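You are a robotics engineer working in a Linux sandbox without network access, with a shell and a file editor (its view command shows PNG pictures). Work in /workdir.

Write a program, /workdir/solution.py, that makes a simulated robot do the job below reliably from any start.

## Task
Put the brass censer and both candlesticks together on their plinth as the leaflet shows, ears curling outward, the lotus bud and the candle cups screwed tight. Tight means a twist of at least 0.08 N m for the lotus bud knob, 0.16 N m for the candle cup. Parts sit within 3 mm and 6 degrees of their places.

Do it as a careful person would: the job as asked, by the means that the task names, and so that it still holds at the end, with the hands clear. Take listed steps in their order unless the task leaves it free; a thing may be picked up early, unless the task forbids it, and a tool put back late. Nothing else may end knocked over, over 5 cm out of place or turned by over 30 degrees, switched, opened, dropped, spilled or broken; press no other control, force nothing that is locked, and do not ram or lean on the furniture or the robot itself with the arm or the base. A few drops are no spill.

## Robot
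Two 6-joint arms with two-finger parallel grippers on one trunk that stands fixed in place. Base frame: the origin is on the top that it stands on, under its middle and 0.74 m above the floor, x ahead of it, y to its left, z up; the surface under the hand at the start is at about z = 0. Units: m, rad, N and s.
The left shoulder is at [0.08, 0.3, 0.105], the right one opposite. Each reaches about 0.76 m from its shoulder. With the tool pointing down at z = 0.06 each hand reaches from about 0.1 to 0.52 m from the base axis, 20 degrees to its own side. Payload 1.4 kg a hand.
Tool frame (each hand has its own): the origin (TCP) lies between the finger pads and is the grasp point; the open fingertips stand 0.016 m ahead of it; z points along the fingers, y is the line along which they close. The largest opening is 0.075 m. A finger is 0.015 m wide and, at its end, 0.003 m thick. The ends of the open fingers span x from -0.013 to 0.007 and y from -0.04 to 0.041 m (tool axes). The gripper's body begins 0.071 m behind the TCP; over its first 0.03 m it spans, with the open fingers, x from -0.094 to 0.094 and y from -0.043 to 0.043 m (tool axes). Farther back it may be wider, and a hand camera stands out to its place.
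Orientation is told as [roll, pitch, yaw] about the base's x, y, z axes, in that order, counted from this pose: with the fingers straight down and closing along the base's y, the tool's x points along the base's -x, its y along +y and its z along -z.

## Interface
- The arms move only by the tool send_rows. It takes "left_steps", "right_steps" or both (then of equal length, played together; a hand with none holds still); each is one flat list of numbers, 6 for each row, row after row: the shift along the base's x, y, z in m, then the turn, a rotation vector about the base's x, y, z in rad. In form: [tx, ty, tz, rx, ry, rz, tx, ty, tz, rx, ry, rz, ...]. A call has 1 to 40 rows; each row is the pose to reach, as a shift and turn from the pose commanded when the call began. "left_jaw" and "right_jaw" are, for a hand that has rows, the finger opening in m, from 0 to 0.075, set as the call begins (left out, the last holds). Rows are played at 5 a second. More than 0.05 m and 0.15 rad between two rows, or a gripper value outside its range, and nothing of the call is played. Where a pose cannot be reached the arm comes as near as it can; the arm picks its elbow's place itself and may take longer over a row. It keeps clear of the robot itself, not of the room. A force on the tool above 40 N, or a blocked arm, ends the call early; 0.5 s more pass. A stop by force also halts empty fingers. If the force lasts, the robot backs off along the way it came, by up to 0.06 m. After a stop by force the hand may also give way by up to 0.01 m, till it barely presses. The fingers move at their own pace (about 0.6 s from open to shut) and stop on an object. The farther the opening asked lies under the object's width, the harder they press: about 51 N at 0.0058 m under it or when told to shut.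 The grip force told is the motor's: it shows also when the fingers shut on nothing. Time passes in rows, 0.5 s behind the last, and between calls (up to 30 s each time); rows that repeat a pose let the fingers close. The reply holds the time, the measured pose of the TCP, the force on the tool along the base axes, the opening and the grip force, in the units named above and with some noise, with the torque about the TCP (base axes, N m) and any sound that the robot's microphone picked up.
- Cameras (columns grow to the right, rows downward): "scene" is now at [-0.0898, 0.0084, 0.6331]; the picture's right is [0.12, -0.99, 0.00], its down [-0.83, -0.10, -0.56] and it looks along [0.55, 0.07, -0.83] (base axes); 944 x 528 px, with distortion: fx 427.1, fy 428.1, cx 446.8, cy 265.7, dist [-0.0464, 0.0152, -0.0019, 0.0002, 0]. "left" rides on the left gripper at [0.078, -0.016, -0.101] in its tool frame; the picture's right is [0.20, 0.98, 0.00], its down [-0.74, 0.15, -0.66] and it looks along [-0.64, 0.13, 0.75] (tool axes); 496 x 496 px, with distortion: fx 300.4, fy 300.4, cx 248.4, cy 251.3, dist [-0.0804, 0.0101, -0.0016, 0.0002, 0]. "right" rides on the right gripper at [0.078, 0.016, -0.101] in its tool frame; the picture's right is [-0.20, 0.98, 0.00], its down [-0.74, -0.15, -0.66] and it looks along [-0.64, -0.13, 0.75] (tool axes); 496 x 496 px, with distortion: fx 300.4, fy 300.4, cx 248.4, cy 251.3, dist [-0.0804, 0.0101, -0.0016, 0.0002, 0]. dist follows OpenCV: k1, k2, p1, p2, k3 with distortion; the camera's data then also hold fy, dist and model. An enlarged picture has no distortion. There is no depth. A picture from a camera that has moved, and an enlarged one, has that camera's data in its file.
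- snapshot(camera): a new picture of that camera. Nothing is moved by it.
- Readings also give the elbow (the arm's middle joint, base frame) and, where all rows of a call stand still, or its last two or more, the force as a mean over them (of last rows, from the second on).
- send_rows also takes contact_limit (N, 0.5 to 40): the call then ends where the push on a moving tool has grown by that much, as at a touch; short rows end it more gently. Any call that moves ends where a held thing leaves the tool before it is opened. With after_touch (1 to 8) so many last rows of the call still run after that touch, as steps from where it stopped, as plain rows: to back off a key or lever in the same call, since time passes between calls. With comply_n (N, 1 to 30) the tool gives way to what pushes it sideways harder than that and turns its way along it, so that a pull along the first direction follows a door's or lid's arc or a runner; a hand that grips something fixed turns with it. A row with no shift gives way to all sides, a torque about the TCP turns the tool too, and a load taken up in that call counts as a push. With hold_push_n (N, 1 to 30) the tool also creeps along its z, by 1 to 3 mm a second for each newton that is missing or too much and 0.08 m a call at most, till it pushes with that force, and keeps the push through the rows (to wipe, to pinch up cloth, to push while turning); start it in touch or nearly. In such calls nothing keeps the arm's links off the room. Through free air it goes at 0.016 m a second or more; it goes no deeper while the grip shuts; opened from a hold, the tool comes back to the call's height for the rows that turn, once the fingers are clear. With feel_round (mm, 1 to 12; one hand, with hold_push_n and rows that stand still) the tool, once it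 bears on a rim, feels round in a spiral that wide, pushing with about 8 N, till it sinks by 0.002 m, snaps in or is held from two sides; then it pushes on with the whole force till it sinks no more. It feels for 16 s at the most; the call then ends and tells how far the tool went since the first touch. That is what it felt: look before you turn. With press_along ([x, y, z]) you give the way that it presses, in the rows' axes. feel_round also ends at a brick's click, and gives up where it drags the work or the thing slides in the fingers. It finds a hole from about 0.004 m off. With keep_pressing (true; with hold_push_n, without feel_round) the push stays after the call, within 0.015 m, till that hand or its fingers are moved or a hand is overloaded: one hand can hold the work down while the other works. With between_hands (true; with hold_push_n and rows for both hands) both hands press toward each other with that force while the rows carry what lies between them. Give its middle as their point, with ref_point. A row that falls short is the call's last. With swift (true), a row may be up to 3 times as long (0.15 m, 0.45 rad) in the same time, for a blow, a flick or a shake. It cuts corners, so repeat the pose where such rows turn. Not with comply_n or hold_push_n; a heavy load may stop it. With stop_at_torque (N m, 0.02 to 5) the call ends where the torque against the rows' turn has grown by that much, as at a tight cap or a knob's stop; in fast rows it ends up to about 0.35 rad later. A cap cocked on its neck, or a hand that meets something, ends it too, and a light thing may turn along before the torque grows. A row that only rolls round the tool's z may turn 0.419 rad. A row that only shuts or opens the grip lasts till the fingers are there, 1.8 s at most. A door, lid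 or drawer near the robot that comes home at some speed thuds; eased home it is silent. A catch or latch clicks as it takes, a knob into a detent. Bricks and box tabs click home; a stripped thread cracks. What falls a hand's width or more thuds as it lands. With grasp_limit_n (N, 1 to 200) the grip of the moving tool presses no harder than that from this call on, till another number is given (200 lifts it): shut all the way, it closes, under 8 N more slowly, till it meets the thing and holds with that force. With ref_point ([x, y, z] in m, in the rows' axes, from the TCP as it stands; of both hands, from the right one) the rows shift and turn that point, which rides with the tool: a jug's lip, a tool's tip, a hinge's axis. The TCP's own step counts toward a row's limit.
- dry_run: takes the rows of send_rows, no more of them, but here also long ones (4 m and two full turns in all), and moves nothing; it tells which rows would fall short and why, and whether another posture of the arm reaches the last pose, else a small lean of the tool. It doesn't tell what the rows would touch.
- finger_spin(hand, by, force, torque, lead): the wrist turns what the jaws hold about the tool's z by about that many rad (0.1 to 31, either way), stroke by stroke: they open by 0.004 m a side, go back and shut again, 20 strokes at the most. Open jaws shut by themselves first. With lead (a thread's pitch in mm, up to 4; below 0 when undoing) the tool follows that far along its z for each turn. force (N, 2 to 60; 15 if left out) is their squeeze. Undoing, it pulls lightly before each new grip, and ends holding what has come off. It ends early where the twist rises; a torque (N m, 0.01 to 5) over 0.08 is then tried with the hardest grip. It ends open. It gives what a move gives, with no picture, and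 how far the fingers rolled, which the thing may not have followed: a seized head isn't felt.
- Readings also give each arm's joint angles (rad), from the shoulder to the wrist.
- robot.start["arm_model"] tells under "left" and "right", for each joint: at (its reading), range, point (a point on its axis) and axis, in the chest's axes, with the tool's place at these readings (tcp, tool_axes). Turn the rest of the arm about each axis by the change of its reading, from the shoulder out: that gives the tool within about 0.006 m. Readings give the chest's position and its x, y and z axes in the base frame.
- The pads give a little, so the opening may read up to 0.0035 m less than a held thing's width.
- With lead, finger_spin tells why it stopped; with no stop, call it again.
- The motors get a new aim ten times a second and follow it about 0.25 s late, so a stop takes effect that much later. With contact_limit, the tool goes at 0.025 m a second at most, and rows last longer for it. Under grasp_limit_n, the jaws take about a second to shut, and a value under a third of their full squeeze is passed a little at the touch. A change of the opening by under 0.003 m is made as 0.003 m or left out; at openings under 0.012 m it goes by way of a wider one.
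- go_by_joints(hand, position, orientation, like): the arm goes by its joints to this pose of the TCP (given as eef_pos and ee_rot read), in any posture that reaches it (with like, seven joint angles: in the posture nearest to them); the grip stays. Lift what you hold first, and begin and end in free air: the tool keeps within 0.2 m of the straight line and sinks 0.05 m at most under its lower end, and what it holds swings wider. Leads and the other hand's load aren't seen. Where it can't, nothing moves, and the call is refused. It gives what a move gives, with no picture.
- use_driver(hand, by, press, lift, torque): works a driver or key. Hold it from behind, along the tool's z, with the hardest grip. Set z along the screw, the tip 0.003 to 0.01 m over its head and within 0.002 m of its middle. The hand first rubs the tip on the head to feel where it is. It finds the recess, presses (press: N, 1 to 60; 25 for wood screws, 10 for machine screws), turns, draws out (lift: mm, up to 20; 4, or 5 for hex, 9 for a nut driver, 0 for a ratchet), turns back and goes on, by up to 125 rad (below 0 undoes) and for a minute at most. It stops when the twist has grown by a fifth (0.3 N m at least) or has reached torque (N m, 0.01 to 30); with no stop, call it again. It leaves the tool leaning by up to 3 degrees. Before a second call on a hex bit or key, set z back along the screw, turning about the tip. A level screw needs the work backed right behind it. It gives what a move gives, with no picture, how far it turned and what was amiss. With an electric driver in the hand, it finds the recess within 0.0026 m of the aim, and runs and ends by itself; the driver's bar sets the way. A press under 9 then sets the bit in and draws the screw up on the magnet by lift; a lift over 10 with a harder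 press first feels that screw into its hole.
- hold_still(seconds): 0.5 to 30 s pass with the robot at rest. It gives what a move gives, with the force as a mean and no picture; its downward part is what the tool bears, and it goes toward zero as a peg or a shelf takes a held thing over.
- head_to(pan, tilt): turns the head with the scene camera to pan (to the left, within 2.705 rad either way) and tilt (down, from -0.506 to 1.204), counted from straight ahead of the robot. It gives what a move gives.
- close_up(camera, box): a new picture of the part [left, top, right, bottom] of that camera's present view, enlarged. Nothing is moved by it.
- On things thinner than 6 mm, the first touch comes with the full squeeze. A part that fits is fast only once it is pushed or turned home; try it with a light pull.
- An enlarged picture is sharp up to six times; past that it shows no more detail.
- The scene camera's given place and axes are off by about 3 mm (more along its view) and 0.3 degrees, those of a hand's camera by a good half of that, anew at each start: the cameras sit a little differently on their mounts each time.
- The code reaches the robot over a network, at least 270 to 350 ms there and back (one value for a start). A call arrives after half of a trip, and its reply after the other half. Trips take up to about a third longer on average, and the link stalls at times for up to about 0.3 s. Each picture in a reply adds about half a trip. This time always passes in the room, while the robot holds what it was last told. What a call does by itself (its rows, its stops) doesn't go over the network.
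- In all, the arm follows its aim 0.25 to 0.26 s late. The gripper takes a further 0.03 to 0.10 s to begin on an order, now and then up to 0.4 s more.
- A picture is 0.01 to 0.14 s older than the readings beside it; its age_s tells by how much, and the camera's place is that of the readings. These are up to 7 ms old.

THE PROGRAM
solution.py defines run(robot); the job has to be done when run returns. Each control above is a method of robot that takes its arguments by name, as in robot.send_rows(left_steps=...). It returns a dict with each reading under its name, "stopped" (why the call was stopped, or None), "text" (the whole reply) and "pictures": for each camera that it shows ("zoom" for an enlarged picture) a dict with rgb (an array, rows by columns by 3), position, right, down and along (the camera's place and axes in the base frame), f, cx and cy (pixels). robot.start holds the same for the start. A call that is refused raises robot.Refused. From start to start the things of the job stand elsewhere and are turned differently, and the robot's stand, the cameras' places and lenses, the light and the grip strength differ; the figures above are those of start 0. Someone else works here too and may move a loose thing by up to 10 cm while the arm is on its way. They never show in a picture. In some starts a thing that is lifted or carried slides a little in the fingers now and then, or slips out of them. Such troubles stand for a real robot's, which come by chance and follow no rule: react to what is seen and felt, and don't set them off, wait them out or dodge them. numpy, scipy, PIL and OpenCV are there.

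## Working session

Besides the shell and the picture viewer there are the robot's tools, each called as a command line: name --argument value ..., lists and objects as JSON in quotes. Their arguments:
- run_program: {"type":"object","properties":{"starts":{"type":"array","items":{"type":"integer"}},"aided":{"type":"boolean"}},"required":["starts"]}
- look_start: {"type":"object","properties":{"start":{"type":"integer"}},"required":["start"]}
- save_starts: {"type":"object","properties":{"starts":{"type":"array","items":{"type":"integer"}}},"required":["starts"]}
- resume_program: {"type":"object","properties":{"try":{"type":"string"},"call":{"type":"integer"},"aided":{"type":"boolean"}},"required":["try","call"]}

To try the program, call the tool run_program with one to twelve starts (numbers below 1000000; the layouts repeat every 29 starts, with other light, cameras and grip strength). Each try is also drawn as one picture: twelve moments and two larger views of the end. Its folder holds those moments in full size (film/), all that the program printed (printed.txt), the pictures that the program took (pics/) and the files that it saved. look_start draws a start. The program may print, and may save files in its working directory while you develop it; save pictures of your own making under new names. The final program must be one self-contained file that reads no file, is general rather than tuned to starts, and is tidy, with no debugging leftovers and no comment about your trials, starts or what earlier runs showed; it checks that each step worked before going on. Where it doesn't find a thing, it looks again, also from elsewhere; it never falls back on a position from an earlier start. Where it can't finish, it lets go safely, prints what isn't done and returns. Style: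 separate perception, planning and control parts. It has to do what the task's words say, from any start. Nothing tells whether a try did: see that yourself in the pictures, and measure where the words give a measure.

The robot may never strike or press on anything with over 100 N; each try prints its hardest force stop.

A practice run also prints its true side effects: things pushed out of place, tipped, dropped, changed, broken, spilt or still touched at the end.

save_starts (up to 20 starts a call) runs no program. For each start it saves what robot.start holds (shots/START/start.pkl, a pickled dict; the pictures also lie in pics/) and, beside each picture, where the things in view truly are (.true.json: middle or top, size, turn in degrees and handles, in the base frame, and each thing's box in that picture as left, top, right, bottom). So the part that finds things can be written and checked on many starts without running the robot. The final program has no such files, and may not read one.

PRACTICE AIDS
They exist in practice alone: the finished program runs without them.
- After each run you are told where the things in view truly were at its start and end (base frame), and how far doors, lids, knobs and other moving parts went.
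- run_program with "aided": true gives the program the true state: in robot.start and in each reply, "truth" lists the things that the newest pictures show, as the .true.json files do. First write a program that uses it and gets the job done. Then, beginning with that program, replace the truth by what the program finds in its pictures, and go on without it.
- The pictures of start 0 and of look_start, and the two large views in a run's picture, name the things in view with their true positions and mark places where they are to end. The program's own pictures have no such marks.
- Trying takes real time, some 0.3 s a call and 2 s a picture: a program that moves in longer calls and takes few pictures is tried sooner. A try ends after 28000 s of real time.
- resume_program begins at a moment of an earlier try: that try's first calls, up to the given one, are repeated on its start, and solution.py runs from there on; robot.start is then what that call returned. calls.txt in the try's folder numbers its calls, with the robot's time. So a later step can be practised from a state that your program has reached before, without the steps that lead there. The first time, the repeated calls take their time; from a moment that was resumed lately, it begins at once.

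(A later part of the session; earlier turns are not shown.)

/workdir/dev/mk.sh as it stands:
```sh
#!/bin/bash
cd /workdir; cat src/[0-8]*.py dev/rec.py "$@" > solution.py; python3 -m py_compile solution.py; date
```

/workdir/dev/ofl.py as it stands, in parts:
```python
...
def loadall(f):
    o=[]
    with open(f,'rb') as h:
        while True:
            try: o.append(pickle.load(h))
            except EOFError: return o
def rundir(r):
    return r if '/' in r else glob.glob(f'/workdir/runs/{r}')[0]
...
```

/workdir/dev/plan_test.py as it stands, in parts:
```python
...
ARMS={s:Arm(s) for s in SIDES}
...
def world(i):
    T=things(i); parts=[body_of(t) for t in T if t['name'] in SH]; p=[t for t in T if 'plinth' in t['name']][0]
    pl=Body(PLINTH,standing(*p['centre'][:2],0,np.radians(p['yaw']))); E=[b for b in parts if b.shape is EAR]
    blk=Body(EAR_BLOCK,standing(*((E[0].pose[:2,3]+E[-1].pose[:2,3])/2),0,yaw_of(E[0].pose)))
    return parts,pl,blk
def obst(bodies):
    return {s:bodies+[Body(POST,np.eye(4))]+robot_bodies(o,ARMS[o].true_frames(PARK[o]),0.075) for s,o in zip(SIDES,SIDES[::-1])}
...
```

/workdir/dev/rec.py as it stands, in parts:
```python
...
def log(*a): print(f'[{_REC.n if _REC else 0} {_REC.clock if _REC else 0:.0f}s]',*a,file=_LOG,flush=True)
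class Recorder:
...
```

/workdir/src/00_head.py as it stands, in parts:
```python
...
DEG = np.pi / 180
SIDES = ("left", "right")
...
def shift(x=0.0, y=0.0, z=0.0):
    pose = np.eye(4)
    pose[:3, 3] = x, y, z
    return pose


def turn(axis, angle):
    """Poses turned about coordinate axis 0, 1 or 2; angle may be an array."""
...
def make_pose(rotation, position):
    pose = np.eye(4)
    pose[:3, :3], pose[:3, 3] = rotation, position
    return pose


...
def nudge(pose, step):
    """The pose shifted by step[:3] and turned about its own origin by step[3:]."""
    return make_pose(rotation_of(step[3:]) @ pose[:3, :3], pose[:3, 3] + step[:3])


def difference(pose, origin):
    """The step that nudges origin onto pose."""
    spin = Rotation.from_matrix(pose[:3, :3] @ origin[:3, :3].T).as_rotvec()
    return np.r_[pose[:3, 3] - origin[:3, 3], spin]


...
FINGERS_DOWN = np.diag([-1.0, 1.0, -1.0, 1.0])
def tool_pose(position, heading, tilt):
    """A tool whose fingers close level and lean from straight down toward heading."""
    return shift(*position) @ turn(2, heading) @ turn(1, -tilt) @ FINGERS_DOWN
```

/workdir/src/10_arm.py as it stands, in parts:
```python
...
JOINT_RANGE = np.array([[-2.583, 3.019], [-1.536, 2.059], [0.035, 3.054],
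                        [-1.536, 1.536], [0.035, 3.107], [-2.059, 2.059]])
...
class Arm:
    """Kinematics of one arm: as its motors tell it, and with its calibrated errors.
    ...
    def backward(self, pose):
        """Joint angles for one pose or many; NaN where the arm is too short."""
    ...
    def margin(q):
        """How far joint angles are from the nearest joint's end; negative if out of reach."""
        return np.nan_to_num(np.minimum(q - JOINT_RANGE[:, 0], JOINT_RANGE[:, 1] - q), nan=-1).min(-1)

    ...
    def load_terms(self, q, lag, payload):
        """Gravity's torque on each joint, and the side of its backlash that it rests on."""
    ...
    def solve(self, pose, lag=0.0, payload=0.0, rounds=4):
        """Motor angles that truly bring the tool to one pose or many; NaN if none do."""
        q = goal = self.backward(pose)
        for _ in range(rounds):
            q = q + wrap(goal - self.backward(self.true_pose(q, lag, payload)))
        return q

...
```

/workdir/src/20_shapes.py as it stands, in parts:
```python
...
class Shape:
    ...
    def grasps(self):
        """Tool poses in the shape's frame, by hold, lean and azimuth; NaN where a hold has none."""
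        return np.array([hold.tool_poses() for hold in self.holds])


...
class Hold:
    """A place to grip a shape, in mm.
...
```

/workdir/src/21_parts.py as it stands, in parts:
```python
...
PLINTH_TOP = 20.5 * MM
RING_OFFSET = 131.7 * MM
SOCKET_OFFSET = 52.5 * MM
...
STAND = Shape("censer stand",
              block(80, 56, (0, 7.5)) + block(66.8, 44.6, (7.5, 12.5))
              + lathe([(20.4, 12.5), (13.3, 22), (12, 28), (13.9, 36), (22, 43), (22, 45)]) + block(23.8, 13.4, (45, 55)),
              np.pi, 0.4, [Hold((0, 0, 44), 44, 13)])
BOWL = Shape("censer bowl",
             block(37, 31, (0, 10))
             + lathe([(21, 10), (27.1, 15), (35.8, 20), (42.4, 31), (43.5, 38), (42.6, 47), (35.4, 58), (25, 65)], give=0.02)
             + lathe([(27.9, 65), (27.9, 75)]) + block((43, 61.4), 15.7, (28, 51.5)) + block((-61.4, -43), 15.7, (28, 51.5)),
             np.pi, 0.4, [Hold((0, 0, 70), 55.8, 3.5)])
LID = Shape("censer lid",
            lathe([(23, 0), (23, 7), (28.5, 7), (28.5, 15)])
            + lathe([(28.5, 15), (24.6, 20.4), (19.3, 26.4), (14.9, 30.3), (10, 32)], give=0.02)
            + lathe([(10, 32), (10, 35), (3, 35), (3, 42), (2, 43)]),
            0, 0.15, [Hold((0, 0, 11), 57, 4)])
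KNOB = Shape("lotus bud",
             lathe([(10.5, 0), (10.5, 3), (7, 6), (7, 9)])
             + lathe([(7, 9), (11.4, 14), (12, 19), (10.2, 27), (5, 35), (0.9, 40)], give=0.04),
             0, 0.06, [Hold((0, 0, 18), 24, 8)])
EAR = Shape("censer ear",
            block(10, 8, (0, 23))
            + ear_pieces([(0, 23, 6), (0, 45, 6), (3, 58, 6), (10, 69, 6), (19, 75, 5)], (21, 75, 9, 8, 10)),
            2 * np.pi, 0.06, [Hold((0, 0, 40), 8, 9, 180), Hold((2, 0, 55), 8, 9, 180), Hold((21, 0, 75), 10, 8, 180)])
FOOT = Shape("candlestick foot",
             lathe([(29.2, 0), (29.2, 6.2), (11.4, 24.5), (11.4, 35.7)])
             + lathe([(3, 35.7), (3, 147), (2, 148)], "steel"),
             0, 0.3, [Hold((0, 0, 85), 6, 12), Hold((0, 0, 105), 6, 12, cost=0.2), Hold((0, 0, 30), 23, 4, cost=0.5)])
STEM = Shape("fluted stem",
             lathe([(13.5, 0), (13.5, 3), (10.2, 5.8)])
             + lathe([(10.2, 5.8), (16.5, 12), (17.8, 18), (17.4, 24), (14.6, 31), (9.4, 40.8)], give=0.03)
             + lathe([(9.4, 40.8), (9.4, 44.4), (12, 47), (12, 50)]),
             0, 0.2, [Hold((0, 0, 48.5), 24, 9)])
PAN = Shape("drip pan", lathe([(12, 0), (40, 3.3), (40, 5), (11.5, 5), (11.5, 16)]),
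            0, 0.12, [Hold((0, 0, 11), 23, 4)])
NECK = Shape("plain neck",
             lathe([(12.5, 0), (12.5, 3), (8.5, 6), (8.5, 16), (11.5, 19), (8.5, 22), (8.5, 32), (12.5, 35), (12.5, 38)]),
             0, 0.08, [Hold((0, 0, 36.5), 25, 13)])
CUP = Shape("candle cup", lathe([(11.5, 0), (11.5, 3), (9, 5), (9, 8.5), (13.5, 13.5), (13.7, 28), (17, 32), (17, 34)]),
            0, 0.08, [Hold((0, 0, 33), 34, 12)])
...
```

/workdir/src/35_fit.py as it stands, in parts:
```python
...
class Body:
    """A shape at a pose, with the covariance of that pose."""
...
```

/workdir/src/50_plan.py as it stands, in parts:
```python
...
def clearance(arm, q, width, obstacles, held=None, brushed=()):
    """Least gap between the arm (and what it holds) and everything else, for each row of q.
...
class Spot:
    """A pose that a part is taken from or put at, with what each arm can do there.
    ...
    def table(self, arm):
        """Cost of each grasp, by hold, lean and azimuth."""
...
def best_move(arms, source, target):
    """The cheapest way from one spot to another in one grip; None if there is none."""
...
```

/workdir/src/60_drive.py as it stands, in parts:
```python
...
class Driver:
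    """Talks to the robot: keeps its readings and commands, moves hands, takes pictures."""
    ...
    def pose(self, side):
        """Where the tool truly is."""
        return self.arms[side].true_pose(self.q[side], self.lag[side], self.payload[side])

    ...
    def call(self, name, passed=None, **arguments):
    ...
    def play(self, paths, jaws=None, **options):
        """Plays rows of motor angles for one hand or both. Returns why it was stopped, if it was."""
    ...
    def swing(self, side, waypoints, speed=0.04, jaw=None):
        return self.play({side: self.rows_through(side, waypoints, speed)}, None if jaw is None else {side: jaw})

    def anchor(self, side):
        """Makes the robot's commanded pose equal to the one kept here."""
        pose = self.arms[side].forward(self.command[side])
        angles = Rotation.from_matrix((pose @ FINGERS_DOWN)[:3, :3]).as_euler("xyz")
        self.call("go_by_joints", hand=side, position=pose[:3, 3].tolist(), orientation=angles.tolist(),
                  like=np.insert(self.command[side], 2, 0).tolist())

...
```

```bash
cd /workdir && python3 - <<'EOF'
p='src/21_parts.py'; s=open(p).read()
s=s.replace("[Hold((0, 0, 40), 8, 9, 180), Hold((2, 0, 55), 8, 9, 180), Hold((21, 0, 75), 10, 8, 180)])","[Hold((0, 0, 34), 8, 7, 180), Hold((2, 0, 55), 8, 9, 180), Hold((21, 0, 75), 10, 8, 180),\n                              Hold((0, 0, 33), 12, 5, 180, 90, 0.3)])")
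open(p,'w').write(s)
EOF
cat > /tmp/e.py <<'EOF'
exec(open('/workdir/dev/plan_test.py').read().split("if __name__")[0])
def desc(sp):
    o=''
    for s in SIDES:
        t=np.isfinite(sp.table(ARMS[s]))
        for az,n in((0,'back'),(12,'curl'),(6,'A'),(18,'B')):
            k=t[:,:,az].any(0)
            if k.any(): o+=f" {s[0]}{n}[{LEANS[k].min()/DEG:.0f},{LEANS[k].max()/DEG:.0f}]"
    return o
for i in map(int,sys.argv[1:]):
    parts,pl,blk=world(i); P=pl.pose; E=[b for b in parts if b.shape is EAR]
    rest=[b for b in parts if b.shape in(STEM,PAN,NECK,CUP)]
    done=[Body(FOOT,P@shift(s*RING_OFFSET,0,PLINTH_TOP)) for s in(1,-1)]+[Body(sh,P@shift(z=z)) for sh,z in((STAND,PLINTH_TOP),(BOWL,.0655),(LID,.1335),(KNOB,.1685))]
    O=obst(rest+done+[pl,blk]); res=[]
    for a in(0,np.pi):
        tg=Spot(EAR,P@turn(2,a)@shift(SOCKET_OFFSET,0,.095),0.030,O,[done[3]]); best=[]
        for e in E:
            src=Spot(EAR,e.pose,0.028,O,[blk]); m=best_move(ARMS,src,tg)
            if m: best.append((m.cost,'direct')); continue
            for f in E:
                for fl in(0,np.pi):
                    mid=Spot(EAR,f.pose@turn(2,fl),0.028,O,[blk]); m1=best_move(ARMS,src,mid); m2=best_move(ARMS,mid,tg)
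                    if m1 and m2: best.append((m1.cost+m2.cost+3,'block'))
        res.append(f"{min(best)[1]} {min(best)[0]:.1f}" if best else 'NONE  pick:'+desc(src)+' place:'+desc(tg))
    print(i,res)
EOF
(python3 /tmp/e.py $(seq 0 14) > /tmp/p1.txt &  python3 /tmp/e.py $(seq 15 28) > /tmp/p2.txt; wait); cat /tmp/p1.txt /tmp/p2.txt
```

```text
Traceback (most recent call last):
Traceback (most recent call last):
  File "/tmp/e.py", line 1, in <module>
    exec(open('/workdir/dev/plan_test.py').read().split("if __name__")[0])
    ~~~~^^^^^^^^^^^^^^^^^^^^^^^^^^^^^^^^^^^^^^^^^^^^^^^^^^^^^^^^^^^^^^^^^^
  File "<string>", line 1
    exec(open('/workdir/dev/fit_test.py').read().split("
                                                       ^
SyntaxError: unterminated string literal (detected at line 1)
  File "/tmp/e.py", line 1, in <module>
    exec(open('/workdir/dev/plan_test.py').read().split("if __name__")[0])
    ~~~~^^^^^^^^^^^^^^^^^^^^^^^^^^^^^^^^^^^^^^^^^^^^^^^^^^^^^^^^^^^^^^^^^^
  File "<string>", line 1
    exec(open('/workdir/dev/fit_test.py').read().split("
                                                       ^
SyntaxError: unterminated string literal (detected at line 1)
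```

```bash
cd /workdir && sed -i "1s/.*/exec(open('\/workdir\/dev\/plan_test.py').read().rsplit('if __name__',1)[0])/" /tmp/e.py
(python3 /tmp/e.py $(seq 0 14) > /tmp/p1.txt &  python3 /tmp/e.py $(seq 15 28) > /tmp/p2.txt; wait); cat /tmp/p1.txt /tmp/p2.txt
```

```text
0 ['block 5.0', 'direct 4.1']
1 ['NONE  pick: rback[-30,52] rcurl[-22,15] place: lback[45,60]', 'direct 1.4']
2 ['direct 0.3', 'NONE  pick: lback[-15,68] rcurl[0,68] place: lcurl[15,52] rB[68,68]']
3 ['direct 0.7', 'direct 0.6']
4 ['direct 0.4', 'NONE  pick: lback[15,30] lA[60,60] rback[-60,-22] rcurl[-15,68] rB[-45,-38] place: lback[-15,-15] lcurl[15,30] rback[52,60]']
5 ['direct 2.2', 'direct 0.6']
6 ['direct 0.4', 'direct 4.2']
7 ['NONE  pick: rback[-7,68] rB[-45,-30] place: lback[60,60]', 'direct 1.2']
8 ['direct 2.0', 'direct 0.7']
9 ['direct 0.6', 'direct 0.9']
10 ['direct 0.4', 'direct 4.7']
11 ['NONE  pick: rback[-30,60] rcurl[-22,-7] rA[-30,-30] rB[-45,-30] place: lback[52,60]', 'direct 0.7']
12 ['direct 0.3', 'block 4.5']
13 ['direct 0.9', 'direct 1.0']
14 ['direct 1.3', 'NONE  pick: lback[15,68] rback[-45,7] rcurl[-30,45] place:']
15 ['direct 0.3', 'block 7.5']
16 ['NONE  pick: lback[0,68] rcurl[-15,68] place: lback[-38,-7] lcurl[15,60] rback[22,52] rA[-45,-45]', 'direct 0.3']
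17 ['direct 0.5', 'direct 1.3']
18 ['direct 0.4', 'block 5.2']
19 ['direct 2.2', 'direct 0.6']
20 ['direct 0.4', 'NONE  pick: lback[0,52] lB[-52,-30] rback[-68,-7] rcurl[0,68] place:']
21 ['direct 0.5', 'block 4.6']
22 ['direct 0.3', 'direct 4.5']
23 ['direct 0.3', 'direct 3.9']
24 ['direct 0.4', 'NONE  pick: lback[-7,52] rcurl[7,68] rB[-52,-30] place:']
25 ['NONE  pick: rback[-15,68] rA[-38,-30] rB[-45,-30] place: lback[60,60]', 'direct 0.6']
26 ['direct 0.3', 'NONE  pick: lback[-7,7] rcurl[0,68] rB[-45,-30] place:']
27 ['direct 0.5', 'block 4.6']
28 ['direct 0.3', 'block 4.8']
```

```bash
cd /workdir && cat > /tmp/e2.py <<'EOF'
exec(open('/workdir/dev/plan_test.py').read().rsplit('if __name__',1)[0])
i=int(sys.argv[1]); a=float(sys.argv[2])*np.pi
parts,pl,blk=world(i); P=pl.pose
rest=[b for b in parts if b.shape in(STEM,PAN,NECK,CUP)]
done=[Body(FOOT,P@shift(s*RING_OFFSET,0,PLINTH_TOP)) for s in(1,-1)]+[Body(sh,P@shift(z=z)) for sh,z in((STAND,PLINTH_TOP),(BOWL,.0655),(LID,.1335),(KNOB,.1685))]
O=obst(rest+done+[pl,blk]); T=P@turn(2,a)@shift(SOCKET_OFFSET,0,.095); me=Body(EAR,T); print(T[:3,3])
for s in SIDES:
  arm=ARMS[s]
  for hi,h in enumerate(EAR.holds):
    for az in(0,12,6,18):
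      if not h.fits[az]: continue
      row=''
      for li,l in enumerate(LEANS):
        if abs(l)>1.35 or li%2==0: continue
        t=T@EAR.grasps[hi,li,az]; Q=arm.solve(np.array([t,shift(z=0.026)@t,t@shift(z=-0.03)])); m=arm.margin(Q)
        if m[:2].min()<-0.15: continue
        j=np.nan_to_num(np.minimum(Q-JOINT_RANGE[:,0],JOINT_RANGE[:,1]-Q),nan=-1).min(0).argmin()+1
        g=[(clearance(arm,Q[:1],h.width+0.012,[b] if b not in(me,done[3]) else [],None,[b] if b in(me,done[3]) else [])[0],b.shape.name.split()[-1]) for b in O[s]+[me]]
        g=min(g); row+=f" {l/DEG:.0f}:J{j}={m.min():.2f},{g[1]}{g[0]*1000:.0f}"
      if row: print(s[0],hi,{0:'back',12:'curl',6:'A',18:'B'}[az],row)
EOF
python3 /tmp/e2.py 20 1; python3 /tmp/e2.py 14 1
```

```text
[0.2898 0.3145 0.095 ]
l 0 back  -45:J4=-0.16,foot1 -30:J4=-0.07,foot1 -15:J4=0.00,ear5 0:J4=0.04,ear5 15:J4=0.04,ear5 30:J4=-0.03,bud-1 45:J4=-0.17,bud-1
l 0 curl  -60:J4=-0.16,foot-4 -45:J4=-0.07,bud-1 -30:J4=-0.00,bud-1 -15:J4=0.04,bud-1 0:J4=0.04,bud-1 15:J4=-0.01,bud3 30:J4=-0.12,ear5
l 1 back  -30:J4=-0.15,ear6 -15:J4=-0.07,ear6 0:J4=-0.03,ear6 15:J4=-0.04,ear10 30:J4=-0.11,bud8
l 1 curl  -45:J4=-0.15,bud-1 -30:J4=-0.08,bud-1 -15:J4=-0.03,bud1 0:J4=-0.03,bud1 15:J4=-0.09,ear5
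l 2 back  0:J4=-0.11,ear19 15:J4=-0.10,ear20 30:J4=-0.15,ear21
l 2 curl  -30:J4=-0.13,bud1 -15:J4=-0.10,bud6 0:J4=-0.12,ear19
l 3 B  0:J4=0.05,ear1 15:J4=0.27,ear1 30:J4=0.48,ear1 45:J3=0.65,ear1 60:J2=0.40,ear2 75:J2=0.05,lid6
r 0 back  60:J3=0.70,bud-1 75:J5=1.10,bud-1
r 1 back  60:J3=0.52,bud-1 75:J5=1.10,bud-1
r 2 back  75:J3=0.96,bowl-1
[0.0959 0.1366 0.095 ]
l 0 back  -45:J4=-0.14,post-0 -30:J4=-0.08,foot1 -15:J4=-0.03,ear5 0:J4=-0.02,ear5 15:J4=-0.08,ear5
l 0 curl  -30:J4=-0.12,bud-1 -15:J4=-0.05,bud-1 0:J4=-0.01,bud-1 15:J4=-0.03,bud3 30:J4=-0.13,ear5
l 1 back  -30:J4=-0.16,ear5 -15:J4=-0.11,ear5 0:J4=-0.09,ear6 15:J4=-0.15,ear10
l 1 curl  -15:J4=-0.13,bud1 0:J4=-0.08,bud1 15:J4=-0.10,ear5
l 3 A  -15:J4=-0.14,ear1 0:J4=0.02,ear1 15:J4=0.18,ear1 30:J4=0.32,ear1 45:J4=0.43,arm-5 60:J2=0.20,arm-40 75:J6=-0.86,arm-37
r 0 back  -60:J4=-0.13,post-4 -45:J4=-0.06,post-4 -30:J4=-0.07,post-4 -15:J4=-0.13,post-4
r 0 curl  30:J4=-0.16,post-0 45:J4=-0.14,post-4 60:J4=-0.23,post-4
r 1 back  -60:J4=-0.22,post-4 -45:J4=-0.15,post-4 -30:J4=-0.18,post-0
r 3 B  15:J4=0.08,ear1 30:J4=0.57,ear1 45:J4=1.00,ear1 60:J3=0.86,ear5 75:J3=0.55,lid6
```

```bash
cd /workdir && cat > /tmp/f.py <<'EOF'
exec(open('/workdir/dev/ofl.py').read())
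def rp(r,s): return make_pose(Rotation.from_euler('xyz',r[s+'_ee_rot']).as_matrix(),r[s+'_eef_pos'])@FINGERS_DOWN
for run in('007_start4','007_start9'):
    rec=loadall(rundir(run)+'/rec.pkl')
    for s in SIDES:
        arm=Arm(s); cmd=None; X=[];Y=[];Y2=[]
        for k,r in enumerate(rec):
            a=r['args']
            if r['name']=='go_by_joints' and a['hand']==s: cmd=make_pose(Rotation.from_euler('xyz',a['orientation']).as_matrix(),a['position'])@FINGERS_DOWN
            if r['name']=='send_rows' and s+'_steps' in a and cmd is not None:
                rows=np.reshape(a[s+'_steps'],(-1,6)); Q=arm.backward(np.array([cmd]+[nudge(cmd,x) for x in rows])); cmd=nudge(cmd,rows[-1])
                if len(Q)<5 or len(Q)>40: continue
                q=arm.backward(rp(r['reply'],s)); nxt=rec[min(k+1,len(rec)-1)]
                q2=arm.backward(rp(nxt['reply'],s)) if nxt['name'] in('snapshot','close_up') and s+'_eef_pos' in nxt['reply'] else q*np.nan
                X.append((Q[-1]-Q[-5],arm.load_terms(q,0,0)[0])); Y.append(Q[-1]-q); Y2.append(q2-q)
        X=np.array(X);Y=np.array(Y);Y2=np.array(Y2); print(run,s,len(X))
        for j in range(6):
            k=abs(X[:,0,j])>0.03; A=np.c_[np.sign(X[k,0,j]),X[k,1,j],np.sign(X[k,0,j])*abs(X[k,1,j]),np.ones(k.sum())]; c=np.linalg.lstsq(A,Y[k,j],rcond=1e-3)[0]
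            print('  J',j+1,(c*1000).round(2),'res',(np.std(Y[k,j]-A@c)*1000).round(2),'raw',(np.sqrt(np.mean(Y[k,j]**2))*1000).round(2),'creep',np.nanmean(Y2[k,j]*np.sign(X[k,0,j])*1000).round(2))
print(rec[20]['reply']['text'])
EOF
python3 /tmp/f.py
```

```text
007_start4 left 33
  J 1 [3.42 0.   0.   0.73] res 3.63 raw 5.13 creep nan
  J 2 [1.17 0.01 0.52 0.31] res 3.73 raw 5.39 creep nan
  J 3 [-30.26  -1.26   6.59   3.59] res 5.07 raw 7.59 creep nan
  J 4 [ 5.76 -1.29 -0.93  1.58] res 4.23 raw 6.75 creep nan
  J 5 [ 6.1  -0.25 -0.92  0.16] res 2.8 raw 6.58 creep nan
  J 6 [  4.58 -84.26 -62.6    0.14] res 2.78 raw 5.37 creep nan
007_start4 right 24
  J 1 [1.84 0.   0.   1.15] res 3.4 raw 4.16 creep nan
  J 2 [12.03 -0.44 -1.3   4.85] res 3.15 raw 6.19 creep nan
  J 3 [ -0.69   6.     1.16 -33.88] res 5.24 raw 8.03 creep nan
  J 4 [ 5.81 -5.49 -1.57  3.3 ] res 3.51 raw 6.27 creep nan
  J 5 [  3.98 -13.16   0.04   1.13] res 3.28 raw 6.26 creep nan
  J 6 [  4.08 -82.57  -0.11   0.36] res 3.73 raw 5.83 creep nan
007_start9 left 33
  J 1 [ 3.01  0.    0.   -1.02] res 2.63 raw 4.08 creep nan
  J 2 [ 2.83  0.06  0.38 -0.77] res 4.25 raw 6.56 creep nan
  J 3 [-29.23  -2.66   6.89  13.12] res 6.15 raw 9.52 creep nan
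  J 4 [ 6.29 -9.63 -4.21  5.97] res 4.15 raw 5.92 creep nan
  J 5 [ 5.58 -1.85 -6.82 -1.11] res 2.88 raw 5.55 creep nan
  J 6 [  5.01  27.7  -25.27  -1.42] res 3.68 raw 6.1 creep nan
007_start9 right 32
  J 1 [4.49 0.   0.   0.82] res 2.71 raw 5.51 creep nan
  J 2 [ 5.64  0.4  -0.26 -0.95] res 4.38 raw 6.57 creep nan
  J 3 [-79.94  -2.33  15.68  11.32] res 4.56 raw 6.27 creep nan
  J 4 [ 4.18 -0.03 -0.21 -0.83] res 3.46 raw 5.35 creep nan
  J 5 [ 3.41  9.17 11.33  0.95] res 2.41 raw 5.74 creep nan
  J 6 [ 4.14 89.23  5.01  1.82] res 3.39 raw 5.41 creep nan
taken/tmp/f.py:19: RuntimeWarning: Mean of empty slice
  print('  J',j+1,(c*1000).round(2),'res',(np.std(Y[k,j]-A@c)*1000).round(2),'raw',(np.sqrt(np.mean(Y[k,j]**2))*1000).round(2),'creep',np.nanmean(Y2[k,j]*np.sign(X[k,0,j])*1000).round(2))
```

```bash
cd /workdir && cat > dev/t5.py <<'EOF'
def run(robot):
    robot=Recorder(robot); d=Driver(robot); s='left'; arm=d.arms[s]
    q0=arm.backward(tool_pose([0.3,0.16,0.235],-0.4,0.6)); d.swing(s,[arm.backward(tool_pose([0.38,0.3,0.23],0,0.55)),q0]); d.anchor(s); out=[]
    seq=np.r_[np.zeros(3),np.arange(1,13),np.arange(11,-7,-1),-6,-6,-6,np.arange(-4,12,2),10,10]*0.002
    for x in seq:
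        d.play({s:(q0+x)[None]}); out.append(np.r_[d.readings['clock'],x*1000,(d.q[s]-q0)*1000,d.readings[s+'_wrist_force']])
    d.call('hold_still',seconds=5); out.append(np.r_[d.readings['clock'],x*1000,(d.q[s]-q0)*1000,d.readings[s+'_wrist_force']])
    log('\n',np.array(out).round(1))
EOF
dev/mk.sh dev/t5.py
```

```text
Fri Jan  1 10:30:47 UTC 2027
```

run_program --starts '[9]'

```text
start 9: the program ran to its end; ended at 62 s after 49 calls; force stops 0; side effects: none; picture: runs/008_start9/film.png
truly, at the start (base frame, m): altar plinth middle [0.272, 0.0, 0.013], turned -90.0 degrees; censer stand middle [0.453, 0.013, 0.028], turned -133.0 degrees; censer bowl middle [0.225, 0.308, 0.038], turned -78.0 degrees; censer ear middle [0.295, -0.25, 0.048], turned -79.0 degrees; censer ear middle [0.339, -0.242, 0.048], turned -79.0 degrees; censer lid middle [0.172, -0.434, 0.022], turned -85.0 degrees; candlestick foot middle [0.147, 0.038, 0.074], turned -80.0 degrees; drip pan middle [0.543, 0.396, 0.008], turned -103.0 degrees; plain neck middle [0.358, 0.313, 0.019], turned 87.0 degrees; candlestick foot middle [0.401, -0.336, 0.074], turned -142.0 degrees; fluted stem middle [0.113, -0.16, 0.025], turned -70.0 degrees; drip pan middle [0.557, -0.367, 0.008], turned 107.0 degrees; plain neck middle [0.381, -0.157, 0.019], turned -63.0 degrees; candle cup middle [0.426, 0.423, 0.017], turned 80.0 degrees; candle cup middle [0.479, -0.235, 0.017], turned -40.0 degrees; ear block middle [0.315, -0.236, 0.013], turned -79.0 degrees
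truly, at the end (base frame, m): altar plinth middle [0.272, 0.0, 0.013], turned -90.0 degrees; censer stand middle [0.453, 0.013, 0.028], turned -133.0 degrees; censer bowl middle [0.225, 0.308, 0.038], turned -78.0 degrees; censer ear middle [0.295, -0.25, 0.048], turned -79.0 degrees; censer ear middle [0.339, -0.242, 0.048], turned -79.0 degrees; censer lid middle [0.172, -0.434, 0.022], turned -85.0 degrees; candlestick foot middle [0.147, 0.038, 0.074], turned -80.0 degrees; fluted stem middle [0.216, 0.46, 0.025], turned -129.0 degrees; drip pan middle [0.543, 0.396, 0.008], turned -103.0 degrees; plain neck middle [0.358, 0.313, 0.019], turned 87.0 degrees; candlestick foot middle [0.401, -0.336, 0.074], turned -142.0 degrees; fluted stem middle [0.113, -0.16, 0.025], turned -70.0 degrees; drip pan middle [0.557, -0.367, 0.008], turned 107.0 degrees; plain neck middle [0.381, -0.157, 0.019], turned -63.0 degrees; candle cup middle [0.426, 0.423, 0.017], turned 80.0 degrees; candle cup middle [0.479, -0.235, 0.017], turned -40.0 degrees
```

```bash
cd /workdir && cat runs/008_start9/log.txt
```

```text
[49 62s] 
 [[  5.2   0.   -0.6   4.8  -2.4  -2.5  -1.1   2.8   0.1   0.6   0.2]
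 [  6.3   0.   -0.4   4.5  -2.2  -2.4  -1.    3.    0.2   0.1   0.9]
 [  7.4   0.   -0.4   4.5  -2.2  -2.4  -1.    3.    0.4  -0.9  -0.3]
 [  8.4   2.   -0.1  -1.8   5.6  -5.   -1.8   1.5   0.7   0.3   1.3]
 [  9.5   4.    1.5   1.2   2.7   2.3   0.6   2.6   1.3  -0.8   0.3]
 [ 10.6   6.    2.7   5.3   1.6   7.7   2.9   1.   -0.8   1.2  -1.3]
 [ 11.8   8.    4.2   4.1   4.6   6.1   3.7   2.3   0.7   0.4   1.3]
 [ 13.   10.    6.5   4.8   4.9   6.1   4.7   1.   -0.5   0.4   1. ]
 [ 14.1  12.   10.6   7.9   6.3  11.5   8.9  10.3   0.2   1.1   0.7]
 [ 15.2  14.   15.2   7.   15.6  10.8  13.2  11.6  -1.    1.5  -1.1]
 [ 16.3  16.   15.2  10.1  14.   14.5  14.4  12.   -0.7  -0.1  -0.3]
 [ 17.5  18.   13.6  13.4  15.6  13.7  14.9  11.    1.2  -1.8   1.5]
 [ 18.6  20.   18.   12.4  21.7  14.2  17.9  12.8   0.2   0.4   1. ]
 [ 19.8  22.   17.7  16.5  20.8  18.2  17.8  18.3   1.5  -1.6   2.7]
 [ 20.9  24.   24.2  18.1  22.3  21.   23.8  20.2   1.8  -0.5   2.6]
 [ 22.   22.   20.9  20.7  21.2  23.7  23.5  21.1   1.6  -2.2   0.6]
 [ 23.1  20.   21.   21.3  20.3  24.   23.6  21.2  -0.8   0.1  -0.5]
 [ 24.2  18.   15.3  21.3  19.4  22.   18.6  18.6  -2.5  -0.2  -2.3]
 [ 25.3  16.   15.5  20.2  17.   21.8  20.3  20.2  -0.1  -1.6  -0.2]
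 [ 26.5  14.   11.2  21.   11.7  22.1  14.   13.5  -0.1  -0.5  -1.2]
 [ 27.6  12.   12.4  16.1  12.6  16.9  13.5  12.8   0.4  -0.4  -0.3]
 [ 28.8  10.   11.1  14.5   7.5  16.2  11.8  11.1  -0.9   0.6  -0.5]
 [ 29.9   8.    7.5  15.1   3.1  16.6   9.5  11.1  -0.9  -0.6  -1.5]
 [ 31.1   6.   10.5   6.    4.4   8.4  10.7   7.9  -1.    1.4  -2.8]
 [ 32.3   4.    5.5   8.6  -0.3   9.9   6.6   4.6  -1.6   0.3  -1.4]
 [ 33.4   2.    2.3   5.    3.4   2.3   4.    4.5   0.6  -0.6   0.1]
 [ 34.5   0.    2.    6.1   1.7   3.1   5.9   6.   -1.1   0.   -0.4]
 [ 35.6  -2.   -2.5   6.   -3.7   3.4  -2.2  -1.6  -2.2  -0.6  -3.5]
 [ 36.7  -4.   -2.6  -1.2  -1.7  -5.9  -4.4  -2.9   1.1  -0.3   1.4]
 [ 37.9  -6.   -2.7  -0.9  -4.   -4.8  -4.3  -3.1  -0.4   0.   -3. ]
 [ 39.   -8.   -7.1   0.4  -7.   -3.4  -6.4  -1.8  -0.2  -0.6  -0.5]
 [ 40.1 -10.   -8.4  -8.   -5.3 -10.9  -7.7  -3.4   0.1  -1.1   0.5]
 [ 41.3 -12.  -12.5  -7.  -10.3  -9.4 -10.9 -12.6  -0.1  -2.3   2.3]
 [ 42.4 -12.  -12.1  -7.1 -10.7  -8.9 -10.8 -13.9   0.3  -0.3  -0.8]
 [ 43.5 -12.  -12.1  -7.1 -10.7  -8.9 -10.8 -13.9   0.7  -0.4   0.2]
 [ 44.6 -12.  -12.1  -7.1 -10.7  -8.9 -10.8 -13.9  -0.5  -1.2   0.1]
 [ 45.7  -8.  -11.3  -9.1  -5.9  -9.7 -11.2 -13.9   0.4  -0.2   0.9]
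 [ 46.9  -4.   -6.   -6.6  -2.2  -6.2  -6.   -5.5  -1.5   2.2  -3.5]
 [ 47.9   0.   -2.2  -3.8  -0.8  -3.1  -4.   -4.9  -0.2   0.1  -0.9]
 [ 49.    4.   -0.4   0.3   0.3   2.5  -0.4   3.3   0.3   0.7  -0.4]
 [ 50.1   8.    2.6   3.5   4.5   4.4   1.8   3.3   0.1   0.2   1. ]
 [ 51.3  12.   11.3   5.9  11.8   6.   10.1  11.6   0.9  -0.7   1.5]
 [ 52.4  16.   11.4   9.1  19.    9.9  10.6  12.2   0.3  -0.2   1.9]
 [ 53.5  20.   15.   12.2  24.4  10.9  13.   12.7   0.8   0.1  -0.1]
 [ 54.5  20.   14.6  12.   24.5  11.   12.8  12.4  -0.1  -0.2  -0.6]
 [ 55.6  20.   14.6  12.   24.5  11.   12.8  12.4   0.    1.4   0.7]
 [ 61.5  20.   14.6  13.3  23.8  12.5  12.5  12.6   0.2   0.6   1.2]]
```

```bash
cd /workdir && cat > /tmp/f.py <<'EOF'
exec(open('/workdir/dev/ofl.py').read())
def rp(r,s): return make_pose(Rotation.from_euler('xyz',r[s+'_ee_rot']).as_matrix(),r[s+'_eef_pos'])@FINGERS_DOWN
rec=loadall(rundir('008_start9')+'/rec.pkl'); s='left'; cmd=None
for r in rec:
    a=r['args']
    if r['name']=='go_by_joints': cmd=make_pose(Rotation.from_euler('xyz',a['orientation']).as_matrix(),a['position'])@FINGERS_DOWN; c0=cmd
    if r['name']=='send_rows' and cmd is not None:
        cmd=nudge(cmd,np.array(a[s+'_steps'][-6:])); print((difference(cmd,c0)*1000).round(1)[:3],(difference(rp(r['reply'],s),cmd)*1000).round(1),r['reply'][s+'_joint angles'])
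print(rec[10]['reply']['text'])
EOF
python3 /tmp/f.py | head -42;  python3 /tmp/f.py | tail -22
```

```text
[0. 0. 0.] [ 1.2 -0.9 -0.2 -2.3  1.   2.3] [0.56, -0.274, 0.0, 1.682, 1.138, 1.66, 0.134]
[0. 0. 0.] [ 1.1 -0.9 -0.2 -2.3  1.   2.3] [0.56, -0.274, 0.0, 1.682, 1.138, 1.66, 0.134]
[0. 0. 0.] [ 1.1 -0.9 -0.2 -2.3  1.   2.3] [0.56, -0.274, 0.0, 1.682, 1.138, 1.66, 0.134]
[-0.5 -0.  -1.4] [ 0.5 -0.4  0.5 -6.2 -4.6 -0.5] [0.56, -0.279, 0.0, 1.688, 1.138, 1.66, 0.134]
[-1.  -0.1 -2.7] [ 0.2  0.1  1.3 -4.8 -3.7 -0.5] [0.562, -0.276, 0.0, 1.686, 1.145, 1.662, 0.134]
[-1.6 -0.1 -4. ] [ 0.4  0.5  1.4 -1.5 -2.5 -2.5] [0.564, -0.274, 0.0, 1.688, 1.148, 1.665, 0.136]
[-2.1 -0.1 -5.4] [ 0.6  0.3  2.3 -5.1 -7.1 -3.3] [0.565, -0.274, 0.0, 1.689, 1.147, 1.665, 0.136]
[-2.6 -0.1 -6.7] [  0.9  -0.1   3.3  -6.9 -11.4  -6.9] [0.569, -0.272, 0.0, 1.689, 1.148, 1.667, 0.136]
[-3.2 -0.2 -8. ] [ 0.3 -0.2  2.9 -7.  -7.6 -1.7] [0.572, -0.271, 0.0, 1.691, 1.154, 1.67, 0.145]
[-3.7 -0.2 -9.4] [-0.5 -0.1  1.6 -4.1 -7.3 -3.7] [0.576, -0.271, 0.0, 1.698, 1.154, 1.674, 0.145]
[ -4.3  -0.2 -10.7] [-0.   0.2  2.3 -4.3 -7.9 -3.4] [0.576, -0.269, 0.0, 1.698, 1.155, 1.676, 0.145]
[ -4.8  -0.2 -12. ] [ 1.1  0.5  2.3 -4.9 -9.3 -3.1] [0.574, -0.265, 0.0, 1.698, 1.155, 1.676, 0.145]
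[ -5.4  -0.2 -13.3] [  0.4   0.4   1.9  -4.4 -10.2  -5.2] [0.579, -0.264, 0.0, 1.703, 1.157, 1.679, 0.147]
[ -5.9  -0.2 -14.6] [ 0.6  0.4  2.1 -7.  -7.5 -1. ] [0.579, -0.262, 0.0, 1.705, 1.161, 1.681, 0.152]
[ -6.5  -0.1 -15.9] [ 0.2 -0.1  2.3 -4.1 -9.3 -3.6] [0.586, -0.26, 0.0, 1.705, 1.162, 1.686, 0.154]
[ -5.9  -0.2 -14.6] [-0.1  0.8  0.5  1.3 -1.3  1.1] [0.581, -0.257, 0.0, 1.705, 1.166, 1.684, 0.154]
[ -5.4  -0.2 -13.3] [-0.5  0.7 -0.7  5.1  3.2  1.8] [0.581, -0.257, 0.0, 1.703, 1.166, 1.684, 0.154]
[ -4.8  -0.2 -12. ] [-0.2  1.1 -1.6  4.9  7.1  3.5] [0.578, -0.257, 0.0, 1.703, 1.162, 1.681, 0.154]
[ -4.3  -0.2 -10.7] [-0.4  1.1 -1.8  7.   7.9  6.2] [0.576, -0.257, 0.0, 1.7, 1.162, 1.681, 0.152]
[-3.7 -0.2 -9.4] [-0.2  1.1 -1.7  7.2 10.7  2.4] [0.571, -0.258, 0.0, 1.696, 1.162, 1.674, 0.145]
[-3.2 -0.2 -8. ] [-0.5  0.5 -1.7  5.9  7.5  1.1] [0.574, -0.262, 0.0, 1.696, 1.159, 1.676, 0.147]
[-2.6 -0.1 -6.7] [-0.5  0.2 -0.9  5.2  6.3  0.8] [0.574, -0.262, 0.0, 1.689, 1.161, 1.676, 0.147]
[-2.1 -0.1 -5.4] [-0.2  0.4 -1.   5.4  9.1  3.9] [0.569, -0.264, 0.0, 1.688, 1.157, 1.67, 0.145]
[-1.6 -0.1 -4. ] [-0.5 -0.3  0.3  2.8 -1.1 -0.3] [0.571, -0.272, 0.0, 1.688, 1.15, 1.67, 0.14]
[-1.  -0.1 -2.7] [-0.2  0.1 -0.3  4.8  4.2  0.4] [0.567, -0.269, 0.0, 1.684, 1.15, 1.669, 0.14]
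[-0.5 -0.  -1.4] [ 0.2  0.  -1.2  2.6  3.6  2.9] [0.565, -0.271, 0.0, 1.684, 1.147, 1.667, 0.14]
[0. 0. 0.] [-0.   0.2 -2.4  6.9  7.9  6.2] [0.564, -0.271, 0.0, 1.684, 1.147, 1.667, 0.14]
[0.5 0.  1.4] [ 0.1  0.1 -2.1  5.9 10.2  0.8] [0.559, -0.272, 0.0, 1.681, 1.145, 1.658, 0.131]
[1.  0.1 2.7] [ 0.2 -0.7 -1.3  0.9  3.2 -0.7] [0.56, -0.278, 0.0, 1.681, 1.136, 1.658, 0.133]
[1.5 0.2 4.1] [-0.2 -0.8 -2.1  4.   7.   0. ] [0.56, -0.278, 0.0, 1.677, 1.138, 1.66, 0.133]
[2.  0.2 5.5] [-0.1 -0.2 -3.   5.2 12.7  5.1] [0.553, -0.279, 0.0, 1.679, 1.136, 1.653, 0.129]
[2.5 0.3 6.9] [-0.2 -0.3 -2.   1.   5.4  5.1] [0.553, -0.284, 0.0, 1.676, 1.133, 1.653, 0.129]
[3.  0.3 8.2] [ 0.1  0.4 -2.1  6.   7.4  0.7] [0.548, -0.284, 0.0, 1.674, 1.133, 1.649, 0.12]
[3.  0.3 8.2] [ 0.   0.4 -2.   6.7  7.  -0.7] [0.55, -0.284, 0.0, 1.674, 1.133, 1.651, 0.12]
[3.  0.3 8.2] [ 0.   0.4 -2.   6.7  7.  -0.7] [0.55, -0.286, 0.0, 1.674, 1.133, 1.651, 0.12]
[3.  0.3 8.2] [ 0.   0.4 -2.   6.7  7.  -0.7] [0.55, -0.286, 0.0, 1.674, 1.133, 1.651, 0.12]
[2.  0.2 5.5] [ 0.3  0.6 -0.3  0.6 -0.6 -3.3] [0.552, -0.286, 0.0, 1.676, 1.133, 1.653, 0.12]
[1.  0.1 2.7] [ 0.1  0.3  0.3 -2.2 -2.  -0.3] [0.557, -0.284, 0.0, 1.682, 1.136, 1.656, 0.127]
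[0. 0. 0.] [ 0.3  0.   1.5 -4.3 -5.8 -4.1] [0.559, -0.281, 0.0, 1.682, 1.14, 1.658, 0.127]
[-1.  -0.1 -2.7] [ 0.5  0.3  2.3 -7.5 -5.8  1.4] [0.56, -0.278, 0.0, 1.682, 1.145, 1.662, 0.136]
[-2.1 -0.1 -5.4] [ 0.9  0.2  2.6 -8.2 -8.  -1.9] [0.564, -0.274, 0.0, 1.688, 1.147, 1.663, 0.136]
[-3.2 -0.2 -8. ] [ 0.5 -0.4  2.1 -7.8 -9.5 -0.7] [0.572, -0.272, 0.0, 1.695, 1.148, 1.672, 0.145]
[ -5.4  -0.2 -13.3] [ 0.7  0.3  1.3 -8.3 -8.5 -4.8] [0.576, -0.265, 0.0, 1.707, 1.154, 1.674, 0.147]
clock: 14.1
left_eef_pos: [0.2971, 0.1596, 0.2299]
left_ee_rot: [0.007, -0.576, -0.401]
left_wrist_force: [0.2, 1.1, 0.7]
left_moment: [-0.03, 0.01, -0.01]
left_width: 0.075
left_gripper_force: 0.1
left_joint angles: [0.572, -0.271, 0.0, 1.691, 1.154, 1.67, 0.145]
left_elbow: [0.0179, 0.327, 0.359]
right_eef_pos: [0.3867, -0.2211, 0.1222]
right_ee_rot: [0.0, 0.026, 0.0]
right_wrist_force: [0.1, 0.5, -0.8]
right_moment: [0.01, 0.0, 0.01]
right_width: 0.075
right_gripper_force: 0.1
right_joint angles: [0.208, 0.447, 0.0, 1.293, 1.428, 1.566, 0.208]
right_elbow: [0.1908, -0.2717, 0.343]
left joints allow a turn about the tool's z of: [2.269, -1.92]
chest position: [-0.0, -0.0001, 0.105]
chest axes: [[1.0, 0.0, 0.0], [0.0, 1.0, 0.0], [0.0, 0.0, 1.0]]
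head pan, tilt: [-0.099, 0.995]
```

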